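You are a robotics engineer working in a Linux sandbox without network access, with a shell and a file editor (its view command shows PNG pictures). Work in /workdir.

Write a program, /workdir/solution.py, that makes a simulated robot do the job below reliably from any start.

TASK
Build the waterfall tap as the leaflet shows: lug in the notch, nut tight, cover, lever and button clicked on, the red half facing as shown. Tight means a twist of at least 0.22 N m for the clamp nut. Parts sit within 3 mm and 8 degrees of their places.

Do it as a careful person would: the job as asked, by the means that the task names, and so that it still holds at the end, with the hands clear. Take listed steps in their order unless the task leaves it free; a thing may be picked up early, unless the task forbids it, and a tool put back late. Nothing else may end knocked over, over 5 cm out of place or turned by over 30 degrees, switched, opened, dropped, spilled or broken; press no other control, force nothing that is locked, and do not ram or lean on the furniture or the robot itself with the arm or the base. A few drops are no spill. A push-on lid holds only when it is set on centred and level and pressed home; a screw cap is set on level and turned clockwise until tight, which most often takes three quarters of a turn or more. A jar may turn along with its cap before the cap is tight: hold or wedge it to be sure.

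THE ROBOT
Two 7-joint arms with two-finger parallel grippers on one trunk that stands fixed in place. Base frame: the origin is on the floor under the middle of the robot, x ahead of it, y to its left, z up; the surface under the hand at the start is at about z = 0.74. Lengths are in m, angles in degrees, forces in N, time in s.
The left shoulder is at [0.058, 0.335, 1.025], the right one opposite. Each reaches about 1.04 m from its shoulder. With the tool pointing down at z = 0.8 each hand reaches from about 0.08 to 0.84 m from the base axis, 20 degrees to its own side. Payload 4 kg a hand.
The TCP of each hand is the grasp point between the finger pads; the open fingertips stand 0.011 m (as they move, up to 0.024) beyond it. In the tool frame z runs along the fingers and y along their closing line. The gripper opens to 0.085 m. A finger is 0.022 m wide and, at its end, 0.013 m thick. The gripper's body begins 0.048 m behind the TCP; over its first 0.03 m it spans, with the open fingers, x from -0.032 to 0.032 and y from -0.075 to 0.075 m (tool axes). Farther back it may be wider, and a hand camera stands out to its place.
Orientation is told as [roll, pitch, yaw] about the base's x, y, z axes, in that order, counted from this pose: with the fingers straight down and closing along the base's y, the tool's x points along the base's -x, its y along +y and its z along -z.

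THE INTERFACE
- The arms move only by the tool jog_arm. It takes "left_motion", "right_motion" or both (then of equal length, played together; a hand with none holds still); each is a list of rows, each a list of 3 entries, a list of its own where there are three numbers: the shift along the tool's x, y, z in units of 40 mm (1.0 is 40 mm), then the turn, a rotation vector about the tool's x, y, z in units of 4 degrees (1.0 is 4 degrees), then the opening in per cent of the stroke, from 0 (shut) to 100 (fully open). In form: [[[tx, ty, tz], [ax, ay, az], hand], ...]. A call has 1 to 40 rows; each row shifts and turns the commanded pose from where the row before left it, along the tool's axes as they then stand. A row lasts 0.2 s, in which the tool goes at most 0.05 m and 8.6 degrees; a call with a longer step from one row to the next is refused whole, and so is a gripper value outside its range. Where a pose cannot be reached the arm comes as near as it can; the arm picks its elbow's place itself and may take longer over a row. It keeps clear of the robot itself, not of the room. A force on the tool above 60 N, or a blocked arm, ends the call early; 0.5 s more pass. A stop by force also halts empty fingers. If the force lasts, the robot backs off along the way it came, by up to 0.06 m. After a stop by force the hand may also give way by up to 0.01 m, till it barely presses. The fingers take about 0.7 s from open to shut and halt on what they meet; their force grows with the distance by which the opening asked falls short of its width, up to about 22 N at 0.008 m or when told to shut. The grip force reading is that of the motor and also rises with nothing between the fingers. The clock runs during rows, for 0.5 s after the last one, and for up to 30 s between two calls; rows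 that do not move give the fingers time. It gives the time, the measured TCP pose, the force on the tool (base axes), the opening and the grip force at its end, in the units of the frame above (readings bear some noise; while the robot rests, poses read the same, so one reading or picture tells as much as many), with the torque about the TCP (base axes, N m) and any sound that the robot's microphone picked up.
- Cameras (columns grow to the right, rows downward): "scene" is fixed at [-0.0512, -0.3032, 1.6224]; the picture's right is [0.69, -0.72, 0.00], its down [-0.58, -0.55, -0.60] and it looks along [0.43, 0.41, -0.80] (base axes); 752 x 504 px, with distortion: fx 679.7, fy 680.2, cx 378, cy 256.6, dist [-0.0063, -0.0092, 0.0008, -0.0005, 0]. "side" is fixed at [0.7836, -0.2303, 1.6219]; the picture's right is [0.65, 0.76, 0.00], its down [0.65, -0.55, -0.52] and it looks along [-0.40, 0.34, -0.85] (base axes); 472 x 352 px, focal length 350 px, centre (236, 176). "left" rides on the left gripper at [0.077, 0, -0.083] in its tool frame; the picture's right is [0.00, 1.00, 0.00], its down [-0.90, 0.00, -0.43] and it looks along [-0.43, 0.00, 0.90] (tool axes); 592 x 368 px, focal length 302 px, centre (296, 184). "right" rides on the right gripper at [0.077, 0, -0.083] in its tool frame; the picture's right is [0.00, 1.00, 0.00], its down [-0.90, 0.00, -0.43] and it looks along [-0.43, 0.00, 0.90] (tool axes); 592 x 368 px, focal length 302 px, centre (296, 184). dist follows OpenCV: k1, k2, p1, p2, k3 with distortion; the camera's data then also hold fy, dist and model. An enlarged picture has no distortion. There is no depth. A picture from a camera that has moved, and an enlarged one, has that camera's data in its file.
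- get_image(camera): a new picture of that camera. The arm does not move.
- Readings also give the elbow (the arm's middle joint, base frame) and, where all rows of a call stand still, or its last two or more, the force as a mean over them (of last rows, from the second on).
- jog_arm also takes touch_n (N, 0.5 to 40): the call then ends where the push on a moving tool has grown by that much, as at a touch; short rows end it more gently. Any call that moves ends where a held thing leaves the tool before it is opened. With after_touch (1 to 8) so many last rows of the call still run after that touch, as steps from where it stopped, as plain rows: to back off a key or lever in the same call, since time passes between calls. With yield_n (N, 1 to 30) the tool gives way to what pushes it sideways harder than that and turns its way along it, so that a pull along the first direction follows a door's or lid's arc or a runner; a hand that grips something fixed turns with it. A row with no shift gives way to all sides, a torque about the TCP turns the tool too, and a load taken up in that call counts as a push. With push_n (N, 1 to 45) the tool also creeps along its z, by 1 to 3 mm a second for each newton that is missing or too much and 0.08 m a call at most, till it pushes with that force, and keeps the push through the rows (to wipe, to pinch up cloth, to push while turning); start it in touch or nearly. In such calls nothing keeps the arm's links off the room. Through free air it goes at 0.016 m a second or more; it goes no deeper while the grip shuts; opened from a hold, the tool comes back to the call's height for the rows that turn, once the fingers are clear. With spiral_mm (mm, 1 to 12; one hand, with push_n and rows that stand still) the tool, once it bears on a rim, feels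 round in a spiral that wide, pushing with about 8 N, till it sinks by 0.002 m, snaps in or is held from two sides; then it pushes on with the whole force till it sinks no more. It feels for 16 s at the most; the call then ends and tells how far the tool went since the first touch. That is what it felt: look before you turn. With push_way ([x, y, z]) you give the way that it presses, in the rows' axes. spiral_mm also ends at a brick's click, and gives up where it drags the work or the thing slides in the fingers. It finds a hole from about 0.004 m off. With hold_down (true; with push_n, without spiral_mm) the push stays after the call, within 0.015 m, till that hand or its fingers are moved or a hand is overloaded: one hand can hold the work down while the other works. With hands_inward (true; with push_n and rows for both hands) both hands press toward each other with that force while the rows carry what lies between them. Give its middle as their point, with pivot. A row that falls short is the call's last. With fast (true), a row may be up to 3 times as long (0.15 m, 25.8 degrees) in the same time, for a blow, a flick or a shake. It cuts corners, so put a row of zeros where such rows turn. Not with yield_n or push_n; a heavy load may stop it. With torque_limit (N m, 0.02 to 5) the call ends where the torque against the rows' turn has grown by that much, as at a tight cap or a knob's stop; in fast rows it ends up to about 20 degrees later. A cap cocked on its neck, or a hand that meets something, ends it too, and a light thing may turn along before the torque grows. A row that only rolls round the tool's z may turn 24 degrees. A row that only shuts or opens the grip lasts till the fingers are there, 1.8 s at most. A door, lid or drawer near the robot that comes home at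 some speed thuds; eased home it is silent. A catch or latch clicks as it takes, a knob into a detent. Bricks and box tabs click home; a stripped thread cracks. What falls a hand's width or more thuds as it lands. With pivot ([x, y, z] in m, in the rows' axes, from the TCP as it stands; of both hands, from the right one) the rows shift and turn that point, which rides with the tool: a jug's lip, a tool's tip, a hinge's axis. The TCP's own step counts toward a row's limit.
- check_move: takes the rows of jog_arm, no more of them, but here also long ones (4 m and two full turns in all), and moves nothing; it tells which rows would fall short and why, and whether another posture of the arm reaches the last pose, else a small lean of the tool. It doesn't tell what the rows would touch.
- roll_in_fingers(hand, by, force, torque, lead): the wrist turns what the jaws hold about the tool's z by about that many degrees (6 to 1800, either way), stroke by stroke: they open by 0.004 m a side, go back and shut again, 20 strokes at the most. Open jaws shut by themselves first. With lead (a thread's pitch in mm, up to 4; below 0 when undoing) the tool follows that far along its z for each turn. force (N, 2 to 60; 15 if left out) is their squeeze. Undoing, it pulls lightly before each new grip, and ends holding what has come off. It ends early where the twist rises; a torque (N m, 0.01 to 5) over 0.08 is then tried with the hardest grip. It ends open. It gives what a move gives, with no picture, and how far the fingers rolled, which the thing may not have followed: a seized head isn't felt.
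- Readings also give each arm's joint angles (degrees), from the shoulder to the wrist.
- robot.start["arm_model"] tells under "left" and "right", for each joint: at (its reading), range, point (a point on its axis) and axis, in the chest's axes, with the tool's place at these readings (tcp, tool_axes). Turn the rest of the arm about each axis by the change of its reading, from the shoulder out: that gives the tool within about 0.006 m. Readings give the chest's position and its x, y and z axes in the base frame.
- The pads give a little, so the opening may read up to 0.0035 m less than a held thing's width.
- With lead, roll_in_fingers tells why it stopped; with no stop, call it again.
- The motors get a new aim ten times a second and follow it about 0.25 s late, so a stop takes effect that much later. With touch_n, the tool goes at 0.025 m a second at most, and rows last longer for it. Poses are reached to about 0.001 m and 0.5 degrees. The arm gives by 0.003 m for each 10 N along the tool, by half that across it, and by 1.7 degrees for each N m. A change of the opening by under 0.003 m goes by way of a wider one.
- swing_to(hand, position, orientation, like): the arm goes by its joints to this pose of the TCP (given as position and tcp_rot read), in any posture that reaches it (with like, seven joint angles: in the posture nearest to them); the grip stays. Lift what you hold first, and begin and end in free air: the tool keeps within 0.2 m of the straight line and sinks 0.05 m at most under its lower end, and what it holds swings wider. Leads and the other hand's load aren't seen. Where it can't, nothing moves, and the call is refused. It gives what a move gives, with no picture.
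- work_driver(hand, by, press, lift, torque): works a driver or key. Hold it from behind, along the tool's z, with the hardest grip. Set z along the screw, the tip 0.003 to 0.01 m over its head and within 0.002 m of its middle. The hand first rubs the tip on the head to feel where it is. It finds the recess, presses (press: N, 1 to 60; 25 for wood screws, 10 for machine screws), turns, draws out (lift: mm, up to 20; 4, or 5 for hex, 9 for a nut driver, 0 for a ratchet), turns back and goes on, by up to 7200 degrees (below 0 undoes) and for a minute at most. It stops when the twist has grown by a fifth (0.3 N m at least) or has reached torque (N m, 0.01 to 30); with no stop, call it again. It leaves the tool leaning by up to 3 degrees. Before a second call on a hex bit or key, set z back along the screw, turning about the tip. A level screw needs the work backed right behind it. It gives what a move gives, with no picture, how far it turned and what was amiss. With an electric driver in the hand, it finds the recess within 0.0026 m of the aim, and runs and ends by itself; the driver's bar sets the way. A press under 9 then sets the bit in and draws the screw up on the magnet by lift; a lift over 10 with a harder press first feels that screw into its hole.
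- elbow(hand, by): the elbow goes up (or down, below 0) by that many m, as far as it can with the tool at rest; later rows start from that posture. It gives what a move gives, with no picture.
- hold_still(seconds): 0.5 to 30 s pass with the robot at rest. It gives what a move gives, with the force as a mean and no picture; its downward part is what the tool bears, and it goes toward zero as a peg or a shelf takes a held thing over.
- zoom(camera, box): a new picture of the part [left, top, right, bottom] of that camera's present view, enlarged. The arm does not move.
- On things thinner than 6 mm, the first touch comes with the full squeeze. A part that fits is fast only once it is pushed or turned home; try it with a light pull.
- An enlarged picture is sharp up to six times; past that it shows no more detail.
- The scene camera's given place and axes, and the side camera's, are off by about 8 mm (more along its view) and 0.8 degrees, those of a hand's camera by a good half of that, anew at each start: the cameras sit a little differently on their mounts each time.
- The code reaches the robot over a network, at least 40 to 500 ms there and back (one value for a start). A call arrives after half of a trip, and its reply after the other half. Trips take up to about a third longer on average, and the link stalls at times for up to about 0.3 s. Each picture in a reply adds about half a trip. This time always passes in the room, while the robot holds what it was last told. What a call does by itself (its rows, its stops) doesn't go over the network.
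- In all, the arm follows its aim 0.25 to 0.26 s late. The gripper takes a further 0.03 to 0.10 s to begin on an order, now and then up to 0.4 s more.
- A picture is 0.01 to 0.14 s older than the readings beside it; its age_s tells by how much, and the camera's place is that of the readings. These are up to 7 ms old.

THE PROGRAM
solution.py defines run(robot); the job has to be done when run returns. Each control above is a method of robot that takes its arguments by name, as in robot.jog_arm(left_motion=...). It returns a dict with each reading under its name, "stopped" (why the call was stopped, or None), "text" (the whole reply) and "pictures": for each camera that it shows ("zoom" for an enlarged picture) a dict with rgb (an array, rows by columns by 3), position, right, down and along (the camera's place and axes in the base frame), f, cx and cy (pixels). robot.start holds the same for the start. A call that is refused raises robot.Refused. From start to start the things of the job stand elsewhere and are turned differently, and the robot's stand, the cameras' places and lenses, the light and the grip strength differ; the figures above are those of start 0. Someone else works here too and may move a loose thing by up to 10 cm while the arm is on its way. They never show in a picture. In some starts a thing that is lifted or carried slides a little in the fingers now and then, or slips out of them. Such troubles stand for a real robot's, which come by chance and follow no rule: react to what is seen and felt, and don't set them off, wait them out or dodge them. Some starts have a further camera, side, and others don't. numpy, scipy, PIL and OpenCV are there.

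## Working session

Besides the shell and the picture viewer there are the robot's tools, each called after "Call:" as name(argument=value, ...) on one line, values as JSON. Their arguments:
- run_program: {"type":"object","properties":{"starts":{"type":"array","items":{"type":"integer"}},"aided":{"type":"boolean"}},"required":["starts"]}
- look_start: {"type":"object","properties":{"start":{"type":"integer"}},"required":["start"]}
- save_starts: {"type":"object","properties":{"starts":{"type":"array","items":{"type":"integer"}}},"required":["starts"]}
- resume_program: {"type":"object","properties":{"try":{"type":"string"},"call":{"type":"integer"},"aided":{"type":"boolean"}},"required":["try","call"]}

Start 0 reads:
time_s: 0.0
left_position: [0.4243, 0.1774, 1.0741]
left_tcp_rot: [0.0, 0.0, 0.0]
left_wrist_force: [-0.8, -0.7, 0.4]
left_ft_torque: [0.03, 0.01, 0.0]
left_grip_width: 0.0853
left_finger_force: 0.0
left_joint angles: [-20.9, 21.5, -62.4, 86.7, 19.1, 83.3, 138.0]
left_elbow: [0.1954, 0.3868, 1.4201]
right_position: [0.4193, -0.1889, 1.0694]
right_tcp_rot: [0.1, -0.1, -0.1]
right_wrist_force: [-0.6, 0.0, -0.4]
right_ft_torque: [0.01, 0.03, 0.03]
right_grip_width: 0.0852
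right_finger_force: 0.0
right_joint angles: [-15.8, 16.0, -48.7, 89.2, 12.1, 80.2, 146.0]
right_elbow: [0.1657, -0.3686, 1.4294]
chest position: [-0.0001, 0.0001, 1.0246]
chest axes: [[1.0, -0.0004, 0.0], [0.0004, 1.0, 0.0], [0.0, 0.0, 1.0]]
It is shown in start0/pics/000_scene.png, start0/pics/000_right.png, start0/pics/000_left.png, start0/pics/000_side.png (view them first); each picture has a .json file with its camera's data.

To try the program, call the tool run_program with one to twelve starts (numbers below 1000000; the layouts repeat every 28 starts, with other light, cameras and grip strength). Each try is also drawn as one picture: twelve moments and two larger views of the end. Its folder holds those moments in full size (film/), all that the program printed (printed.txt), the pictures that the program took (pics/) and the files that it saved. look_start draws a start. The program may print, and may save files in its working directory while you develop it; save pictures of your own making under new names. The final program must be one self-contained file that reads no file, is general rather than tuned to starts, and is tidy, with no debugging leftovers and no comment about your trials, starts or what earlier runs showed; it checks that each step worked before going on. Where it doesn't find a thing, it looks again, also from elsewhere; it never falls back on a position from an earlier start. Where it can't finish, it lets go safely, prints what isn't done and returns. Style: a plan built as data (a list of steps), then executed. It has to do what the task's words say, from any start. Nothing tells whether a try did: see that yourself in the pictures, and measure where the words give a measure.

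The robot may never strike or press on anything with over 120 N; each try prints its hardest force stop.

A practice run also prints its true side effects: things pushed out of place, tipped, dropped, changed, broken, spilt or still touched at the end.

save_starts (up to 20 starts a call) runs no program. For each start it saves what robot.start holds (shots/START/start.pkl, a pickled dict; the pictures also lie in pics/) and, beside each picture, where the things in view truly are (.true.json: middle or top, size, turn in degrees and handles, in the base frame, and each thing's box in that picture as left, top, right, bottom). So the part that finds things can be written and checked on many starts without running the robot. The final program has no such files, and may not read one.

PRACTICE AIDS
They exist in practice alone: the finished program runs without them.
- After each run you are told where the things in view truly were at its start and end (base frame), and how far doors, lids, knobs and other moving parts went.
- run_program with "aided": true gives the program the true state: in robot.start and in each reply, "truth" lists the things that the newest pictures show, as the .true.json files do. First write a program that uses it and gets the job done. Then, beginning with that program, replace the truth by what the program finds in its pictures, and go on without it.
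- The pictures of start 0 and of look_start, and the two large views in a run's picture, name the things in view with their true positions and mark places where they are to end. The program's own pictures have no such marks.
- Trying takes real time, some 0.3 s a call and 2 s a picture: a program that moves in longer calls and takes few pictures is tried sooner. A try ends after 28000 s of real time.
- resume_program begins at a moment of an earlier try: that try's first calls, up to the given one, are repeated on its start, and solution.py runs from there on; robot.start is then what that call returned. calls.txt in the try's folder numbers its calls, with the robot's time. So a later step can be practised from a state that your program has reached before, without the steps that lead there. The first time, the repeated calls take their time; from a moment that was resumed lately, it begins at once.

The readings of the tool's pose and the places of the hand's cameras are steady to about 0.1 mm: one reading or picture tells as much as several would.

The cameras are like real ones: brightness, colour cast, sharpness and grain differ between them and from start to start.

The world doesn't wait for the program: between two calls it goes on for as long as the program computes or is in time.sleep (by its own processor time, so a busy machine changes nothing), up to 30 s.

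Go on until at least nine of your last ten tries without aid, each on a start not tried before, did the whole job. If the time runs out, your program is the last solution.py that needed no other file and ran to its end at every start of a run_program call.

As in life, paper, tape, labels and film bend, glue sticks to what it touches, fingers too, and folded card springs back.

```bash
cd /workdir; ls -laR . | head -60; cat start0/pics/*.json; nproc; free -g; python3 -c "import cv2, scipy, numpy; print(cv2.__version__, scipy.__version__, numpy.__version__)"; pip list 2>/dev/null
```

```text
.:
total 16
drwxr-xr-x  4 agent agent 4096 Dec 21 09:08 .
drwxr-xr-x 22 root  root  4096 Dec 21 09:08 ..
drwxr-xr-x  2 agent agent 4096 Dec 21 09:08 pics
drwxr-xr-x  3 agent agent 4096 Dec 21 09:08 start0

./pics:
total 8
drwxr-xr-x 2 agent agent 4096 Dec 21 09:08 .
drwxr-xr-x 4 agent agent 4096 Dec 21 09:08 ..

./start0:
total 12
drwxr-xr-x 3 agent agent 4096 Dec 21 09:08 .
drwxr-xr-x 4 agent agent 4096 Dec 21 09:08 ..
drwxr-xr-x 2 agent agent 4096 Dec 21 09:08 pics

./start0/pics:
total 1316
drwxr-xr-x 2 agent agent   4096 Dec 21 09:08 .
drwxr-xr-x 3 agent agent   4096 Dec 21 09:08 ..
-rw-r--r-- 1 agent agent    193 Jan  1  1970 000_left.json
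-rw-r--r-- 1 agent agent 287572 Jan  1  1970 000_left.png
-rw-r--r-- 1 agent agent    195 Jan  1  1970 000_right.json
-rw-r--r-- 1 agent agent 289556 Jan  1  1970 000_right.png
-rw-r--r-- 1 agent agent    280 Jan  1  1970 000_scene.json
-rw-r--r-- 1 agent agent 497044 Jan  1  1970 000_scene.png
-rw-r--r-- 1 agent agent    196 Jan  1  1970 000_side.json
-rw-r--r-- 1 agent agent 239909 Jan  1  1970 000_side.png
{"position": [0.3475, 0.1773, 1.1578], "right": [0.0003, 1.0, 0.0], "down": [0.9026, -0.0002, 0.4306], "along": [0.4306, -0.0001, -0.9026], "f": 301.5, "cx": 296.0, "cy": 184.0, "age_s": 0.044}{"position": [0.3423, -0.1893, 1.153], "right": [0.0007, 1.0, 0.0013], "down": [0.9022, -0.0012, 0.4311], "along": [0.4311, 0.0008, -0.9022], "f": 301.5, "cx": 296.0, "cy": 184.0, "age_s": 0.028}{"position": [-0.0512, -0.3032, 1.6224], "right": [0.6894, -0.7243, 0.0], "down": [-0.5794, -0.5515, -0.6002], "along": [0.4347, 0.4138, -0.7999], "f": 679.7, "cx": 378.0, "cy": 256.6, "fy": 680.2, "dist": [-0.0063, -0.0092, 0.0008, -0.0005, 0], "model": "radial", "age_s": 0.117}{"position": [0.7836, -0.2303, 1.6219], "right": [0.6503, 0.7597, 0.0], "down": [0.6476, -0.5543, -0.5229], "along": [-0.3972, 0.34, -0.8524], "f": 349.6, "cx": 236.0, "cy": 176.0, "age_s": 0.088}2
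               total        used        free      shared  buff/cache   available
Mem:               3           0           3           0           0           3
Swap:              0           0           0
4.12.0 1.16.1 2.3.5
```

View /workdir/start0/pics/000_scene.png

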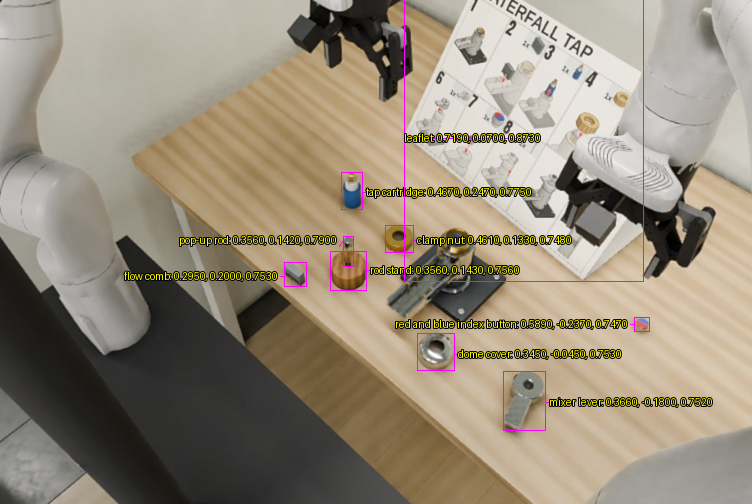

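View /workdir/start0/pics/000_right.png

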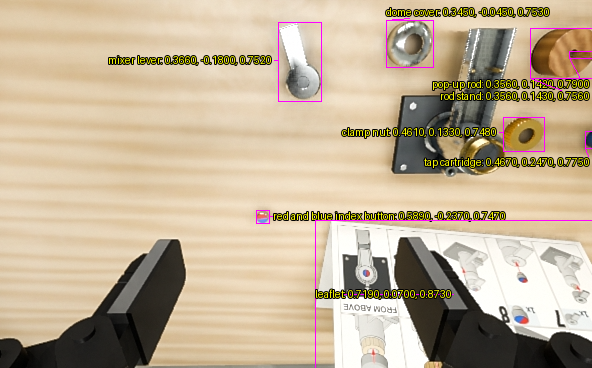

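View /workdir/start0/pics/000_left.png

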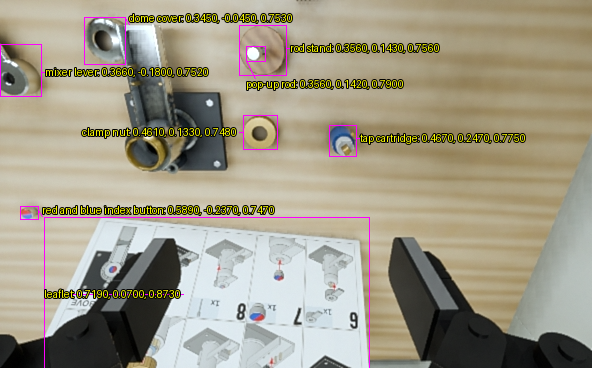

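View /workdir/start0/pics/000_side.png

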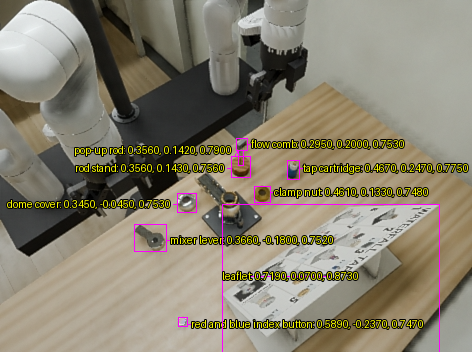

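Call:
save_starts(starts=[0,1,2,3,4,5,6,7,8,9,10,11,12,13])

```text
shots/0: start.pkl, pics/000_scene.true.json, pics/000_right.true.json, pics/000_left.true.json, pics/000_side.true.json
shots/1: start.pkl, pics/000_scene.true.json, pics/000_right.true.json, pics/000_left.true.json, pics/000_side.true.json
shots/2: start.pkl, pics/000_scene.true.json, pics/000_right.true.json, pics/000_left.true.json, pics/000_side.true.json
shots/3: start.pkl, pics/000_scene.true.json, pics/000_right.true.json, pics/000_left.true.json, pics/000_side.true.json
shots/4: start.pkl, pics/000_scene.true.json, pics/000_right.true.json, pics/000_left.true.json, pics/000_side.true.json
shots/5: start.pkl, pics/000_scene.true.json, pics/000_right.true.json, pics/000_left.true.json, pics/000_side.true.json
shots/6: start.pkl, pics/000_scene.true.json, pics/000_right.true.json, pics/000_left.true.json, pics/000_side.true.json
shots/7: start.pkl, pics/000_scene.true.json, pics/000_right.true.json, pics/000_left.true.json, pics/000_side.true.json
shots/8: start.pkl, pics/000_scene.true.json, pics/000_right.true.json, pics/000_left.true.json, pics/000_side.true.json
shots/9: start.pkl, pics/000_scene.true.json, pics/000_right.true.json, pics/000_left.true.json, pics/000_side.true.json
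shots/10: start.pkl, pics/000_scene.true.json, pics/000_right.true.json, pics/000_left.true.json, pics/000_side.true.json
shots/11: start.pkl, pics/000_scene.true.json, pics/000_right.true.json, pics/000_left.true.json, pics/000_side.true.json
shots/12: start.pkl, pics/000_scene.true.json, pics/000_right.true.json, pics/000_left.true.json, pics/000_side.true.json
shots/13: start.pkl, pics/000_scene.true.json, pics/000_right.true.json, pics/000_left.true.json, pics/000_side.true.json
```

```bash
cd /workdir; ls -R shots | head -40; ls pics | head; cat shots/0/*.true.json shots/0/pics/*.true.json 2>/dev/null | head -200
```

```text
shots:
0
1
10
11
12
13
2
3
4
5
6
7
8
9

shots/0:
pics
start.pkl

shots/0/pics:
000_left.json
000_left.png
000_left.true.json
000_right.json
000_right.png
000_right.true.json
000_scene.json
000_scene.png
000_scene.true.json
000_side.json
000_side.png
000_side.true.json

shots/1:
pics
start.pkl

shots/1/pics:
000_left.json
{"time_s": 0.0, "things": [{"name": "flow comb", "centre": [0.295, 0.2, 0.753], "size": [0.032, 0.012, 0.027], "yaw": 92.0, "tilt": 0, "foot_top_z": [0.74, 0.767]}, {"name": "tap cartridge", "centre": [0.467, 0.247, 0.775], "size": [0.03, 0.033, 0.071], "yaw": -143.0, "tilt": 0, "foot_top_z": [0.74, 0.811], "box": [329, 125, 356, 156]}, {"name": "pop-up rod", "centre": [0.356, 0.142, 0.79], "size": [0.014, 0.014, 0.092], "yaw": -96.0, "tilt": 2, "foot_top_z": [0.744, 0.836], "box": [246, 46, 265, 61]}, {"name": "clamp nut", "centre": [0.461, 0.133, 0.748], "size": [0.045, 0.044, 0.016], "yaw": 142.0, "tilt": 0, "foot_top_z": [0.74, 0.756], "box": [243, 115, 277, 149]}, {"name": "dome cover", "centre": [0.345, -0.045, 0.753], "size": [0.05, 0.05, 0.026], "yaw": -2.0, "tilt": 0, "foot_top_z": [0.74, 0.766], "box": [84, 17, 125,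 64]}, {"name": "mixer lever", "centre": [0.366, -0.18, 0.752], "size": [0.044, 0.088, 0.024], "yaw": -74.0, "tilt": 0, "foot_top_z": [0.74, 0.764], "box": [0, 44, 41, 96]}, {"name": "red and blue index button", "centre": [0.589, -0.237, 0.747], "size": [0.019, 0.019, 0.014], "yaw": 7.0, "tilt": 0, "foot_top_z": [0.74, 0.754], "box": [20, 206, 38, 219]}, {"name": "rod stand", "centre": [0.356, 0.143, 0.756], "size": [0.054, 0.054, 0.032], "yaw": -96.0, "tilt": 0, "foot_top_z": [0.74, 0.772], "box": [239, 25, 286, 75]}, {"name": "leaflet", "centre": [0.719, 0.07, 0.873], "size": [0.42, 0.193, 0.265], "yaw": -96.0, "tilt": 0, "foot_top_z": [0.74, 1.005], "box": [44, 217, 369, 368]}]}{"time_s": 0.0, "things": [{"name": "flow comb", "centre": [0.295, 0.2, 0.753], "size": [0.032, 0.012, 0.027], "yaw": 92.0, "tilt": 0, "foot_top_z": [0.74, 0.767]}, {"name": "tap cartridge", "centre": [0.467, 0.247, 0.775], "size": [0.03, 0.033, 0.071], "yaw": -143.0, "tilt": 0, "foot_top_z": [0.74, 0.811], "box": [585, 131, 592, 148]}, {"name": "pop-up rod", "centre": [0.356, 0.142, 0.79], "size": [0.014, 0.014, 0.092], "yaw": -96.0, "tilt": 2, "foot_top_z": [0.744, 0.836], "box": [569, 51, 592, 58]}, {"name": "clamp nut", "centre": [0.461, 0.133, 0.748], "size": [0.045, 0.044, 0.016], "yaw": 142.0, "tilt": 0, "foot_top_z": [0.74, 0.756], "box": [503, 117, 544, 151]}, {"name": "dome cover", "centre": [0.345, -0.045, 0.753], "size": [0.05, 0.05, 0.026], "yaw": -2.0, "tilt": 0, "foot_top_z": [0.74, 0.766], "box": [386, 20, 433, 67]}, {"name": "mixer lever", "centre": [0.366, -0.18, 0.752], "size": [0.044, 0.088, 0.024], "yaw": -74.0, "tilt": 0, "foot_top_z": [0.74, 0.764], "box": [278, 22, 321, 101]}, {"name": "red and blue index button", "centre": [0.589, -0.237, 0.747], "size": [0.019, 0.019,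 0.014], "yaw": 7.0, "tilt": 0, "foot_top_z": [0.74, 0.754], "box": [256, 210, 269, 223]}, {"name": "rod stand", "centre": [0.356, 0.143, 0.756], "size": [0.054, 0.054, 0.032], "yaw": -96.0, "tilt": 0, "foot_top_z": [0.74, 0.772], "box": [530, 28, 592, 78]}, {"name": "leaflet", "centre": [0.719, 0.07, 0.873], "size": [0.42, 0.193, 0.265], "yaw": -96.0, "tilt": 0, "foot_top_z": [0.74, 1.005], "box": [315, 220, 592, 368]}]}{"time_s": 0.0, "things": [{"name": "flow comb", "centre": [0.295, 0.2, 0.753], "size": [0.032, 0.012, 0.027], "yaw": 92.0, "tilt": 0, "foot_top_z": [0.74, 0.767], "box": [284, 262, 306, 286]}, {"name": "tap cartridge", "centre": [0.467, 0.247, 0.775], "size": [0.03, 0.033, 0.071], "yaw": -143.0, "tilt": 0, "foot_top_z": [0.74, 0.811], "box": [341, 172, 362, 209]}, {"name": "pop-up rod", "centre": [0.356, 0.142, 0.79], "size": [0.014, 0.014, 0.092], "yaw": -96.0, "tilt": 2, "foot_top_z": [0.744, 0.836], "box": [343, 236, 353, 266]}, {"name": "clamp nut", "centre": [0.461, 0.133, 0.748], "size": [0.045, 0.044, 0.016], "yaw": 142.0, "tilt": 0, "foot_top_z": [0.74, 0.756], "box": [385, 225, 413, 252]}, {"name": "dome cover", "centre": [0.345, -0.045, 0.753], "size": [0.05, 0.05, 0.026], "yaw": -2.0, "tilt": 0, "foot_top_z": [0.74, 0.766], "box": [417, 333, 454, 370]}, {"name": "mixer lever", "centre": [0.366, -0.18, 0.752], "size": [0.044, 0.088, 0.024], "yaw": -74.0, "tilt": 0, "foot_top_z": [0.74, 0.764], "box": [503, 371, 545, 430]}, {"name": "red and blue index button", "centre": [0.589, -0.237, 0.747], "size": [0.019, 0.019, 0.014], "yaw": 7.0, "tilt": 0, "foot_top_z": [0.74, 0.754], "box": [634, 317, 649, 331]}, {"name": "rod stand", "centre": [0.356, 0.143, 0.756], "size": [0.054, 0.054, 0.032], "yaw": -96.0, "tilt": 0, "foot_top_z": [0.74, 0.772], "box":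 [330, 251, 366, 290]}, {"name": "leaflet", "centre": [0.719, 0.07, 0.873], "size": [0.42, 0.193, 0.265], "yaw": -96.0, "tilt": 0, "foot_top_z": [0.74, 1.005], "box": [404, -3, 643, 281]}]}{"time_s": 0.0, "things": [{"name": "flow comb", "centre": [0.295, 0.2, 0.753], "size": [0.032, 0.012, 0.027], "yaw": 92.0, "tilt": 0, "foot_top_z": [0.74, 0.767], "box": [236, 138, 247, 150]}, {"name": "tap cartridge", "centre": [0.467, 0.247, 0.775], "size": [0.03, 0.033, 0.071], "yaw": -143.0, "tilt": 0, "foot_top_z": [0.74, 0.811], "box": [287, 160, 299, 179]}, {"name": "pop-up rod", "centre": [0.356, 0.142, 0.79], "size": [0.014, 0.014, 0.092], "yaw": -96.0, "tilt": 2, "foot_top_z": [0.744, 0.836], "box": [238, 150, 243, 165]}, {"name": "clamp nut", "centre": [0.461, 0.133, 0.748], "size": [0.045, 0.044, 0.016], "yaw": 142.0, "tilt": 0, "foot_top_z": [0.74, 0.756], "box": [254, 186, 270, 202]}, {"name": "dome cover", "centre": [0.345, -0.045, 0.753], "size": [0.05, 0.05, 0.026], "yaw": -2.0, "tilt": 0, "foot_top_z": [0.74, 0.766], "box": [177, 193, 196, 212]}, {"name": "mixer lever", "centre": [0.366, -0.18, 0.752], "size": [0.044, 0.088, 0.024], "yaw": -74.0, "tilt": 0, "foot_top_z": [0.74, 0.764], "box": [134, 224, 166, 251]}, {"name": "red and blue index button", "centre": [0.589, -0.237, 0.747], "size": [0.019, 0.019, 0.014], "yaw": 7.0, "tilt": 0, "foot_top_z": [0.74, 0.754], "box": [178, 317, 187, 326]}, {"name": "rod stand", "centre": [0.356, 0.143, 0.756], "size": [0.054, 0.054, 0.032], "yaw": -96.0, "tilt": 0, "foot_top_z": [0.74, 0.772], "box": [231, 156, 250, 177]}, {"name": "leaflet", "centre": [0.719, 0.07, 0.873], "size": [0.42, 0.193, 0.265], "yaw": -96.0, "tilt": 0, "foot_top_z": [0.74, 1.005], "box": [222, 204, 439, 352]}]}
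```

Call:
save_starts(starts=[14,15,16,17,18,19,20,21,22,23,24,25,26,27])

```text
shots/14: start.pkl, pics/000_scene.true.json, pics/000_right.true.json, pics/000_left.true.json, pics/000_side.true.json
shots/15: start.pkl, pics/000_scene.true.json, pics/000_right.true.json, pics/000_left.true.json, pics/000_side.true.json
shots/16: start.pkl, pics/000_scene.true.json, pics/000_right.true.json, pics/000_left.true.json, pics/000_side.true.json
shots/17: start.pkl, pics/000_scene.true.json, pics/000_right.true.json, pics/000_left.true.json, pics/000_side.true.json
shots/18: start.pkl, pics/000_scene.true.json, pics/000_right.true.json, pics/000_left.true.json, pics/000_side.true.json
shots/19: start.pkl, pics/000_scene.true.json, pics/000_right.true.json, pics/000_left.true.json, pics/000_side.true.json
shots/20: start.pkl, pics/000_scene.true.json, pics/000_right.true.json, pics/000_left.true.json, pics/000_side.true.json
shots/21: start.pkl, pics/000_scene.true.json, pics/000_right.true.json, pics/000_left.true.json, pics/000_side.true.json
shots/22: start.pkl, pics/000_scene.true.json, pics/000_right.true.json, pics/000_left.true.json, pics/000_side.true.json
shots/23: start.pkl, pics/000_scene.true.json, pics/000_right.true.json, pics/000_left.true.json, pics/000_side.true.json
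shots/24: start.pkl, pics/000_scene.true.json, pics/000_right.true.json, pics/000_left.true.json, pics/000_side.true.json
shots/25: start.pkl, pics/000_scene.true.json, pics/000_right.true.json, pics/000_left.true.json, pics/000_side.true.json
shots/26: start.pkl, pics/000_scene.true.json, pics/000_right.true.json, pics/000_left.true.json, pics/000_side.true.json
shots/27: start.pkl, pics/000_scene.true.json, pics/000_right.true.json, pics/000_left.true.json, pics/000_side.true.json
```

```bash
cd /workdir; python3 -c "
import pickle,json
d=pickle.load(open('shots/0/start.pkl','rb'))
for k,v in d.items():
    if k=='pictures':
        for c,p in v.items(): print(c,{a:(b.shape if a=='rgb' else b) for a,b in p.items()})
    else: print(k,repr(v))
"
python3 - <<'E'
import json,glob,os
from PIL import Image
os.chdir('/workdir')
for s in range(28):
    f=f'shots/{s}/pics/000_scene.true.json'
    if not os.path.exists(f): continue
    t=json.load(open(f))
    print(s,' | '.join(f"{x['name'].split()[-1]} {x['centre']} {x['yaw']:.0f}" for x in t['things']))
E
```

```text
stopped None
text 'time_s: 0.0\nleft_position: [0.4243, 0.1774, 1.0741]\nleft_tcp_rot: [0.0, 0.0, 0.0]\nleft_wrist_force: [-0.8, -0.7, 0.4]\nleft_ft_torque: [0.03, 0.01, 0.0]\nleft_grip_width: 0.0853\nleft_finger_force: 0.0\nleft_joint angles: [-20.9, 21.5, -62.4, 86.7, 19.1, 83.3, 138.0]\nleft_elbow: [0.1954, 0.3868, 1.4201]\nright_position: [0.4193, -0.1889, 1.0694]\nright_tcp_rot: [0.1, -0.1, -0.1]\nright_wrist_force: [-0.6, 0.0, -0.4]\nright_ft_torque: [0.01, 0.03, 0.03]\nright_grip_width: 0.0852\nright_finger_force: 0.0\nright_joint angles: [-15.8, 16.0, -48.7, 89.2, 12.1, 80.2, 146.0]\nright_elbow: [0.1657, -0.3686, 1.4294]\nchest position: [-0.0001, 0.0001, 1.0246]\nchest axes: [[1.0, -0.0004, 0.0], [0.0004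, 1.0, 0.0], [0.0, 0.0, 1.0]]'
time_s 0.0
left_position [0.4243, 0.1774, 1.0741]
left_tcp_rot [0.0, 0.0, 0.0]
left_wrist_force [-0.8, -0.7, 0.4]
left_ft_torque [0.03, 0.01, 0.0]
left_grip_width 0.0853
left_finger_force 0.0
left_joint angles [-20.9, 21.5, -62.4, 86.7, 19.1, 83.3, 138.0]
left_elbow [0.1954, 0.3868, 1.4201]
right_position [0.4193, -0.1889, 1.0694]
right_tcp_rot [0.1, -0.1, -0.1]
right_wrist_force [-0.6, 0.0, -0.4]
right_ft_torque [0.01, 0.03, 0.03]
right_grip_width 0.0852
right_finger_force 0.0
right_joint angles [-15.8, 16.0, -48.7, 89.2, 12.1, 80.2, 146.0]
right_elbow [0.1657, -0.3686, 1.4294]
chest position [-0.0001, 0.0001, 1.0246]
chest axes [[1.0, -0.0004, 0.0], [0.0004, 1.0, 0.0], [0.0, 0.0, 1.0]]
scene {'position': array([-0.0512, -0.3032,  1.6224]), 'right': array([ 0.6894, -0.7243,  0.    ]), 'down': array([-0.5794, -0.5515, -0.6002]), 'along': array([ 0.4347,  0.4138, -0.7999]), 'f': 679.7, 'cx': 378.0, 'cy': 256.6, 'fy': 680.2, 'dist': array([-0.0063, -0.0092,  0.0008, -0.0005,  0.    ]), 'model': 'radial', 'age_s': 0.117, 'rgb': (504, 752, 3)}
right {'position': array([ 0.3423, -0.1893,  1.153 ]), 'right': array([7.0e-04, 1.0e+00, 1.3e-03]), 'down': array([ 0.9022, -0.0012,  0.4311]), 'along': array([ 4.311e-01,  8.000e-04, -9.022e-01]), 'f': 301.5, 'cx': 296.0, 'cy': 184.0, 'age_s': 0.028, 'rgb': (368, 592, 3)}
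left {'position': array([0.3475, 0.1773, 1.1578]), 'right': array([3.e-04, 1.e+00, 0.e+00]), 'down': array([ 9.026e-01, -2.000e-04,  4.306e-01]), 'along': array([ 4.306e-01, -1.000e-04, -9.026e-01]), 'f': 301.5, 'cx': 296.0, 'cy': 184.0, 'age_s': 0.044, 'rgb': (368, 592, 3)}
side {'position': array([ 0.7836, -0.2303,  1.6219]), 'right': array([0.6503, 0.7597, 0.    ]), 'down': array([ 0.6476, -0.5543, -0.5229]), 'along': array([-0.3972,  0.34  , -0.8524]), 'f': 349.6, 'cx': 236.0, 'cy': 176.0, 'age_s': 0.088, 'rgb': (352, 472, 3)}
arm_model {'left': {'at': [-20.92, 21.52, -62.35, 86.69, 19.1, 83.31, 138.02], 'range': [[-175.0, 175.0], [-126.0, 126.0], [-175.0, 175.0], [2.0, 145.0], [-175.0, 175.0], [-117.0, 117.0], [-175.0, 175.0]], 'point': [[0.06, 0.33, -0.1284], [0.0581, 0.335, 0.0], [0.1279, 0.3685, 0.1957], [0.1961, 0.3915, 0.3935], [0.3461, 0.2483, 0.3713], [0.4242, 0.1778, 0.359], [0.4241, 0.1776, 0.1916]], 'axis': [[0.0, 0.0, -1.0], [-0.3571, 0.9341, 0.0], [0.3427, 0.131, 0.9303], [0.604, 0.7277, -0.325], [0.7381, -0.6646, -0.1162], [0.6691, 0.7431, 0.0], [0.0002, -0.0002, -1.0]], 'slides': [False, False, False, False, False, False, False], 'tcp': [0.4241, 0.1776, 0.0495], 'tool_axes': [[-1.0, 0.0004, -0.0002], [0.0004, 1.0, -0.0002], [0.0002, -0.0002, -1.0]]}, 'right': {'at': [-15.75, 16.04, -48.73, 89.17, 12.15, 80.23, 146.04], 'range': [[-175.0, 175.0], [-126.0, 126.0], [-175.0, 175.0], [2.0, 145.0], [-175.0, 175.0], [-117.0, 117.0], [-175.0, 175.0]], 'point': [[0.06, -0.33, -0.1284], [0.0585, -0.3352, 0.0], [0.1128, -0.3571, 0.2022], [0.1654, -0.3676, 0.4057], [0.3326, -0.2476, 0.3719], [0.4192, -0.1892, 0.3541], [0.4192, -0.1889, 0.1866]], 'axis': [[0.0, 0.0, 1.0], [0.2715, 0.9624, 0.0], [-0.2659, 0.075, -0.9611], [-0.5161, 0.831, 0.2077], [-0.818, -0.5501,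 0.1684], [-0.558, 0.8299, 0.0002], [-0.001, -0.001, 1.0]], 'slides': [False, False, False, False, False, False, False], 'tcp': [0.4194, -0.1888, 0.0446], 'tool_axes': [[-1.0, 0.0007, -0.001], [0.0007, 1.0, 0.001], [0.001, 0.001, -1.0]]}}
0 comb [0.295, 0.2, 0.753] 92 | cartridge [0.467, 0.247, 0.775] -143 | rod [0.356, 0.142, 0.79] -96 | nut [0.461, 0.133, 0.748] 142 | cover [0.345, -0.045, 0.753] -2 | lever [0.366, -0.18, 0.752] -74 | button [0.589, -0.237, 0.747] 7 | stand [0.356, 0.143, 0.756] -96 | leaflet [0.719, 0.07, 0.873] -96
1 comb [0.454, 0.184, 0.753] -122 | cartridge [0.358, 0.172, 0.775] -72 | rod [0.549, 0.177, 0.79] -104 | nut [0.43, 0.114, 0.748] 6 | cover [0.523, -0.148, 0.753] -103 | lever [0.384, -0.165, 0.752] 101 | button [0.462, -0.073, 0.747] 63 | stand [0.549, 0.179, 0.756] -104 | leaflet [0.76, 0.135, 0.873] -77
2 comb [0.523, 0.096, 0.753] 20 | cartridge [0.639, -0.076, 0.775] 74 | rod [0.425, 0.127, 0.79] -95 | nut [0.664, 0.221, 0.748] -82 | cover [0.447, -0.066, 0.753] -172 | lever [0.54, -0.064, 0.752] -152 | button [0.38, -0.039, 0.747] -78 | stand [0.425, 0.128, 0.756] -95
3 comb [0.511, 0.281, 0.753] 79 | cartridge [0.287, -0.094, 0.775] -87 | rod [0.318, 0.062, 0.79] -90 | nut [0.374, 0.143, 0.748] 65 | cover [0.52, -0.272, 0.753] 160 | lever [0.473, 0.099, 0.752] -77 | button [0.294, -0.182, 0.747] -72 | leaflet [0.665, 0.084, 0.873] -95 | stand [0.317, 0.063, 0.756] -90
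4 comb [0.504, 0.114, 0.753] 106 | cartridge [0.337, -0.251, 0.775] -144 | rod [0.453, 0.193, 0.79] -120 | nut [0.329, 0.072, 0.748] -159 | cover [0.36, -0.167, 0.753] -118 | lever [0.53, -0.252, 0.752] -145 | button [0.336, 0.169, 0.747] 45 | stand [0.453, 0.195, 0.756] -120 | leaflet [0.712, 0.072, 0.873] -84
5 comb [0.442, 0.205, 0.753] -121 | cartridge [0.409, 0.133, 0.775] 15 | rod [0.335, 0.117, 0.79] -114 | nut [0.339, 0.274, 0.748] 59 | cover [0.367, -0.185, 0.753] 10 | lever [0.448, -0.287, 0.752] -51 | button [0.394, -0.095, 0.747] -58 | leaflet [0.734, 0.147, 0.873] -99 | stand [0.335, 0.119, 0.756] -114
6 comb [0.414, -0.017, 0.753] 1 | cartridge [0.533, 0.311, 0.775] 109 | rod [0.682, 0.245, 0.79] -71 | nut [0.529, 0.194, 0.748] 179 | cover [0.468, -0.105, 0.753] -5 | lever [0.52, -0.193, 0.752] -112 | button [0.694, -0.202, 0.747] 130 | stand [0.681, 0.247, 0.756] -71
7 comb [0.39, 0.1, 0.753] -109 | cartridge [0.559, 0.337, 0.775] -171 | rod [0.487, 0.163, 0.79] -86 | nut [0.366, 0.235, 0.748] 104 | cover [0.544, 0.022, 0.753] 61 | lever [0.418, -0.112, 0.752] -55 | button [0.317, 0.029, 0.747] -79 | stand [0.486, 0.164, 0.756] -86
8 comb [0.399, -0.05, 0.753] -118 | cartridge [0.308, -0.222, 0.775] -143 | rod [0.446, 0.119, 0.79] -91 | nut [0.277, -0.09, 0.748] 27 | cover [0.513, -0.038, 0.753] -125 | lever [0.486, -0.368, 0.752] -4 | button [0.479, -0.102, 0.747] 123 | stand [0.445, 0.12, 0.756] -91 | leaflet [0.718, -0.246, 0.873] -99
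9 comb [0.501, 0.126, 0.753] 78 | cartridge [0.403, -0.014, 0.775] -180 | rod [0.589, 0.133, 0.79] -64 | nut [0.363, 0.058, 0.748] -143 | cover [0.428, -0.202, 0.753] 146 | lever [0.603, 0.022, 0.752] -147 | button [0.514, 0.036, 0.747] -40 | stand [0.588, 0.134, 0.756] -64 | leaflet [0.828, -0.2, 0.873] -72
10 comb [0.287, 0.192, 0.753] 145 | cartridge [0.343, 0.119, 0.775] -71 | rod [0.364, 0.222, 0.79] -116 | nut [0.5, 0.074, 0.748] 170 | cover [0.356, -0.083, 0.753] -106 | lever [0.386, -0.285, 0.752] -25 | button [0.337, -0.197, 0.747] -41 | stand [0.364, 0.223, 0.756] -116 | leaflet [0.746, 0.101, 0.873] -99
11 comb [0.517, 0.233, 0.753] 43 | cartridge [0.421, 0.394, 0.775] -23 | rod [0.361, 0.319, 0.79] -115 | nut [0.337, 0.181, 0.748] -23 | cover [0.404, -0.163, 0.753] 136 | lever [0.51, -0.186, 0.752] -128 | button [0.482, -0.023, 0.747] 124 | stand [0.361, 0.321, 0.756] -115 | leaflet [0.713, -0.012, 0.873] -94
12 comb [0.379, -0.209, 0.753] -171 | cartridge [0.363, 0.07, 0.775] 174 | rod [0.432, 0.116, 0.79] -79 | nut [0.274, 0.03, 0.748] 39 | cover [0.466, -0.286, 0.753] -94 | lever [0.293, -0.235, 0.752] 102 | button [0.551, -0.058, 0.747] 47 | stand [0.431, 0.118, 0.756] -79 | leaflet [0.734, -0.176, 0.873] -78
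13 comb [0.389, -0.157, 0.753] 21 | cartridge [0.546, -0.202, 0.775] 45 | rod [0.364, 0.139, 0.79] -127 | nut [0.566, 0.14, 0.748] -87 | cover [0.581, -0.096, 0.753] -90 | lever [0.413, -0.277, 0.752] -111 | button [0.594, -0.283, 0.747] 22 | stand [0.365, 0.14, 0.756] -127 | leaflet [0.783, -0.087, 0.873] -84
14 comb [0.429, 0.184, 0.753] -112 | cartridge [0.464, 0.087, 0.775] 26 | rod [0.629, 0.126, 0.79] -70 | nut [0.383, 0.054, 0.748] -2 | cover [0.565, -0.146, 0.753] 17 | lever [0.457, -0.279, 0.752] 49 | button [0.446, -0.181, 0.747] 115 | stand [0.628, 0.128, 0.756] -70 | leaflet [0.821, 0.09, 0.873] -77
15 comb [0.585, 0.001, 0.753] -36 | cartridge [0.477, -0.11, 0.775] 7 | rod [0.433, 0.287, 0.79] -54 | nut [0.379, 0.079, 0.748] 2 | cover [0.523, -0.205, 0.753] -179 | lever [0.439, -0.302, 0.752] -44 | button [0.594, -0.06, 0.747] -139 | leaflet [0.758, -0.004, 0.873] -82 | stand [0.431, 0.288, 0.756] -54
16 comb [0.516, -0.014, 0.753] -1 | cartridge [0.629, 0.231, 0.775] -170 | rod [0.745, 0.153, 0.79] -75 | nut [0.616, 0.066, 0.748] 149 | cover [0.562, -0.22, 0.753] -86 | lever [0.664, -0.238, 0.752] -77 | button [0.568, -0.109, 0.747] -14 | stand [0.744, 0.154, 0.756] -75
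17 comb [0.328, 0.042, 0.753] -1 | cartridge [0.572, 0.22, 0.775] 78 | rod [0.406, 0.027, 0.79] -51 | nut [0.336, 0.197, 0.748] 61 | cover [0.551, 0.08, 0.753] -82 | lever [0.546, -0.076, 0.752] -58 | button [0.44, -0.35, 0.747] -159 | stand [0.405, 0.028, 0.756] -51
18 comb [0.455, 0.116, 0.753] -96 | cartridge [0.65, -0.241, 0.775] 40 | rod [0.512, 0.069, 0.79] -103 | nut [0.587, 0.179, 0.748] 167 | cover [0.439, -0.131, 0.753] 165 | lever [0.548, -0.31, 0.752] -70 | button [0.476, 0.003, 0.747] 172 | stand [0.512, 0.07, 0.756] -103 | leaflet [0.862, -0.041, 0.873] -80
19 comb [0.623, -0.053, 0.753] -95 | cartridge [0.675, 0.039, 0.775] -54 | rod [0.552, 0.19, 0.79] -81 | nut [0.681, 0.224, 0.748] 63 | cover [0.445, 0.091, 0.753] -5 | lever [0.639, -0.195, 0.752] -14 | button [0.48, -0.033, 0.747] 4 | stand [0.551, 0.192, 0.756] -81
20 comb [0.527, 0.043, 0.753] -166 | cartridge [0.278, 0.125, 0.775] 118 | rod [0.307, 0.215, 0.79] -83 | nut [0.271, 0.035, 0.748] 56 | cover [0.477, -0.163, 0.753] 99 | lever [0.298, -0.122, 0.752] -19 | button [0.419, -0.107, 0.747] 113 | leaflet [0.719, -0.148, 0.873] -94 | stand [0.306, 0.217, 0.756] -83
21 comb [0.487, 0.114, 0.753] 37 | cartridge [0.321, 0.362, 0.775] -43 | rod [0.411, 0.209, 0.79] -123 | nut [0.282, 0.028, 0.748] 14 | cover [0.441, -0.231, 0.753] -54 | lever [0.516, -0.012, 0.752] 102 | button [0.297, 0.299, 0.747] -138 | stand [0.411, 0.21, 0.756] -123 | leaflet [0.703, -0.052, 0.873] -93
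22 comb [0.319, -0.214, 0.753] -159 | cartridge [0.235, -0.013, 0.775] 172 | rod [0.31, 0.033, 0.79] -103 | nut [0.364, 0.154, 0.748] -14 | cover [0.432, -0.188, 0.753] 73 | lever [0.409, -0.007, 0.752] -19 | button [0.487, -0.124, 0.747] 143 | stand [0.31, 0.034, 0.756] -103 | leaflet [0.722, -0.016, 0.873] -98
23 comb [0.506, 0.204, 0.753] 175 | cartridge [0.686, -0.029, 0.775] 103 | rod [0.566, 0.277, 0.79] -71 | nut [0.525, 0.105, 0.748] -143 | cover [0.435, -0.026, 0.753] 30 | lever [0.493, -0.134, 0.752] 179 | button [0.56, -0.211, 0.747] 70 | stand [0.565, 0.278, 0.756] -71
24 comb [0.38, 0.18, 0.753] -158 | cartridge [0.35, -0.017, 0.775] 106 | rod [0.456, 0.071, 0.79] -55 | nut [0.443, 0.206, 0.748] -59 | cover [0.529, -0.202, 0.753] 6 | lever [0.443, -0.259, 0.752] 147 | button [0.354, -0.201, 0.747] -1 | stand [0.454, 0.072, 0.756] -55 | leaflet [0.728, -0.046, 0.873] -80
25 comb [0.326, 0.123, 0.753] 101 | cartridge [0.346, 0.23, 0.775] -98 | rod [0.467, 0.025, 0.79] -105 | nut [0.421, 0.12, 0.748] 42 | cover [0.328, 0.015, 0.753] -46 | lever [0.487, -0.339, 0.752] 67 | button [0.564, -0.242, 0.747] -53 | leaflet [0.638, 0.005, 0.873] -93 | stand [0.467, 0.026, 0.756] -105
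26 comb [0.571, 0.122, 0.753] -154 | cartridge [0.465, 0.243, 0.775] 43 | rod [0.384, 0.123, 0.79] -64 | nut [0.347, -0.073, 0.748] -89 | cover [0.432, -0.173, 0.753] -107 | lever [0.601, -0.169, 0.752] 169 | button [0.398, 0.038, 0.747] -54 | stand [0.383, 0.124, 0.756] -64
27 comb [0.556, 0.063, 0.753] 66 | cartridge [0.547, -0.008, 0.775] 19 | rod [0.522, 0.143, 0.79] -121 | nut [0.609, -0.139, 0.748] -162 | cover [0.37, -0.188, 0.753] 164 | lever [0.522, -0.286, 0.752] -8 | button [0.357, -0.129, 0.747] -179 | stand [0.522, 0.145, 0.756] -121
```

```bash
cd /workdir; mkdir -p v; python3 - <<'E'
from PIL import Image
for g in range(0,28,7):
    pass
ims=[Image.open(f'shots/{s}/pics/000_scene.png') for s in range(28)]
print([i.size for i in ims])
for k in range(0,28,6):
    sub=ims[k:k+6]
    M=Image.new('RGB',(752*2,504*3))
    for j,i in enumerate(sub): M.paste(i,((j%2)*752,(j//2)*504))
    M.save(f'v/scenes{k}.png')
E
```

```text
[(752, 504), (752, 504), (752, 504), (752, 504), (752, 504), (752, 504), (752, 504), (752, 504), (752, 504), (752, 504), (752, 504), (752, 504), (752, 504), (752, 504), (752, 504), (752, 504), (752, 504), (752, 504), (752, 504), (752, 504), (752, 504), (752, 504), (752, 504), (752, 504), (752, 504), (752, 504), (752, 504), (752, 504)]
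```

View /workdir/v/scenes0.png

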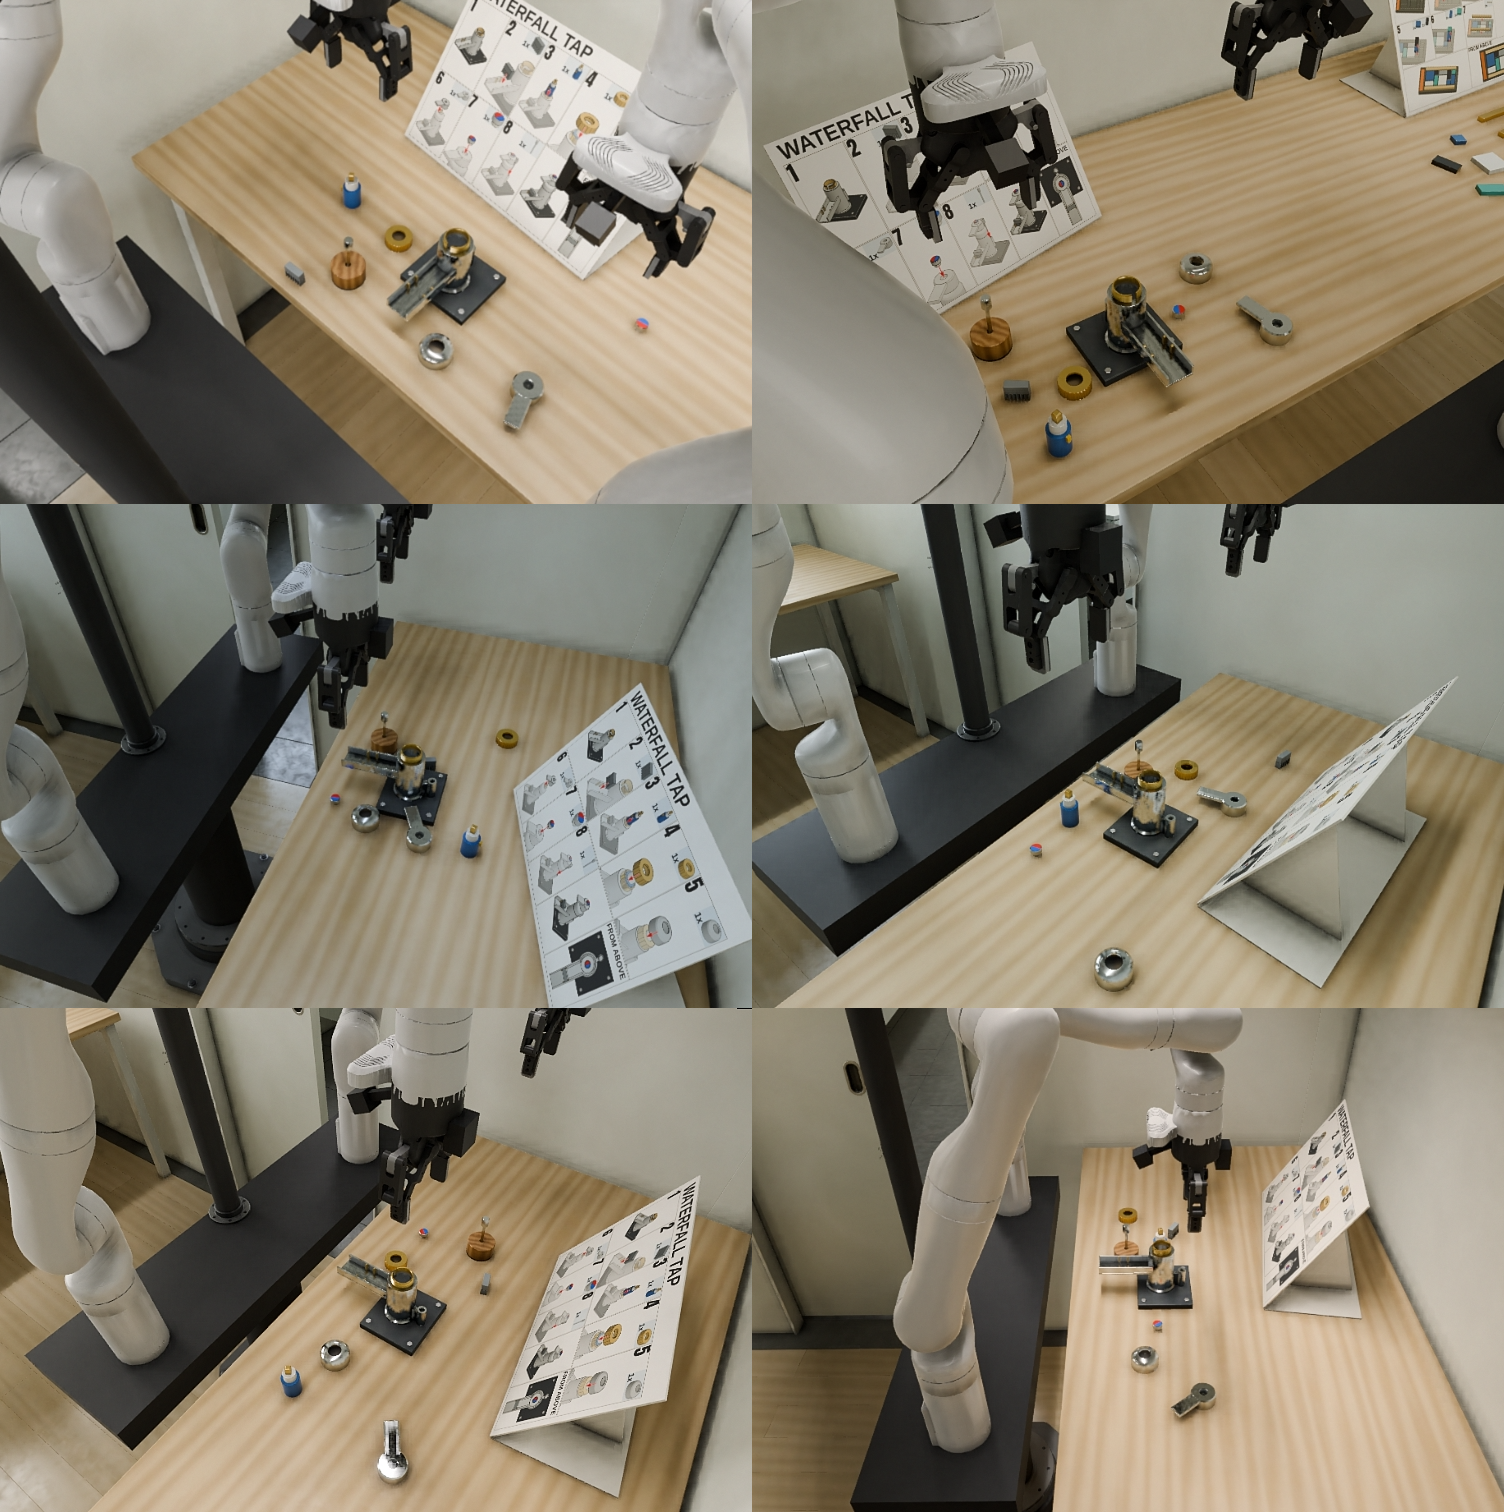

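View /workdir/v/scenes6.png

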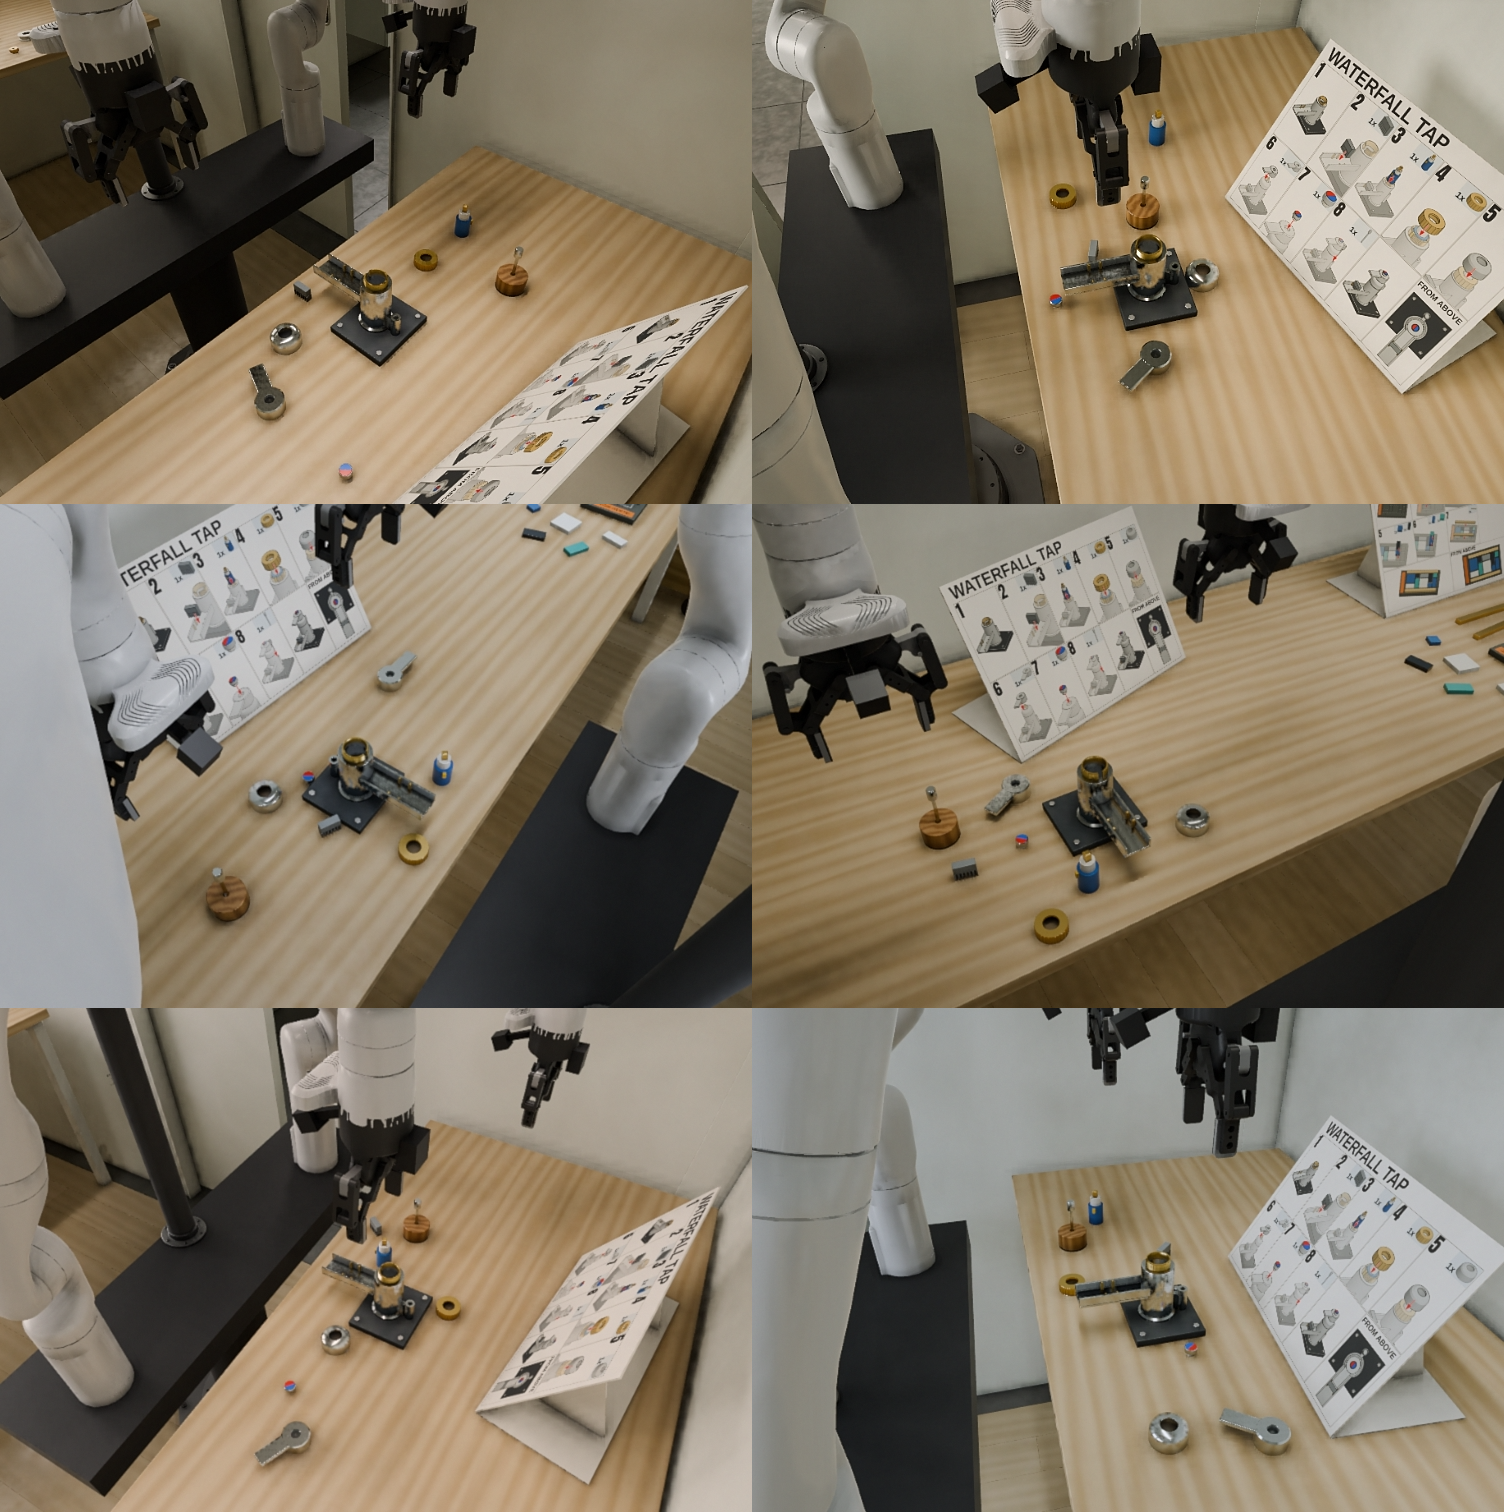

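```bash
cd /workdir; cat > solution.py <<'E'
import numpy as np
def run(robot):
    for box in ([460,30,752,400],[470,50,620,170],[520,90,660,210],[590,140,752,280],[470,140,600,270],[550,200,690,330],[620,270,752,390]):
        r=robot.zoom(camera='scene',box=box)
        print(r['text'])
        p=r['pictures']['zoom']
        print({k:(v.shape if k=='rgb' else v) for k,v in p.items()})
E
```

```text
(no output)
```

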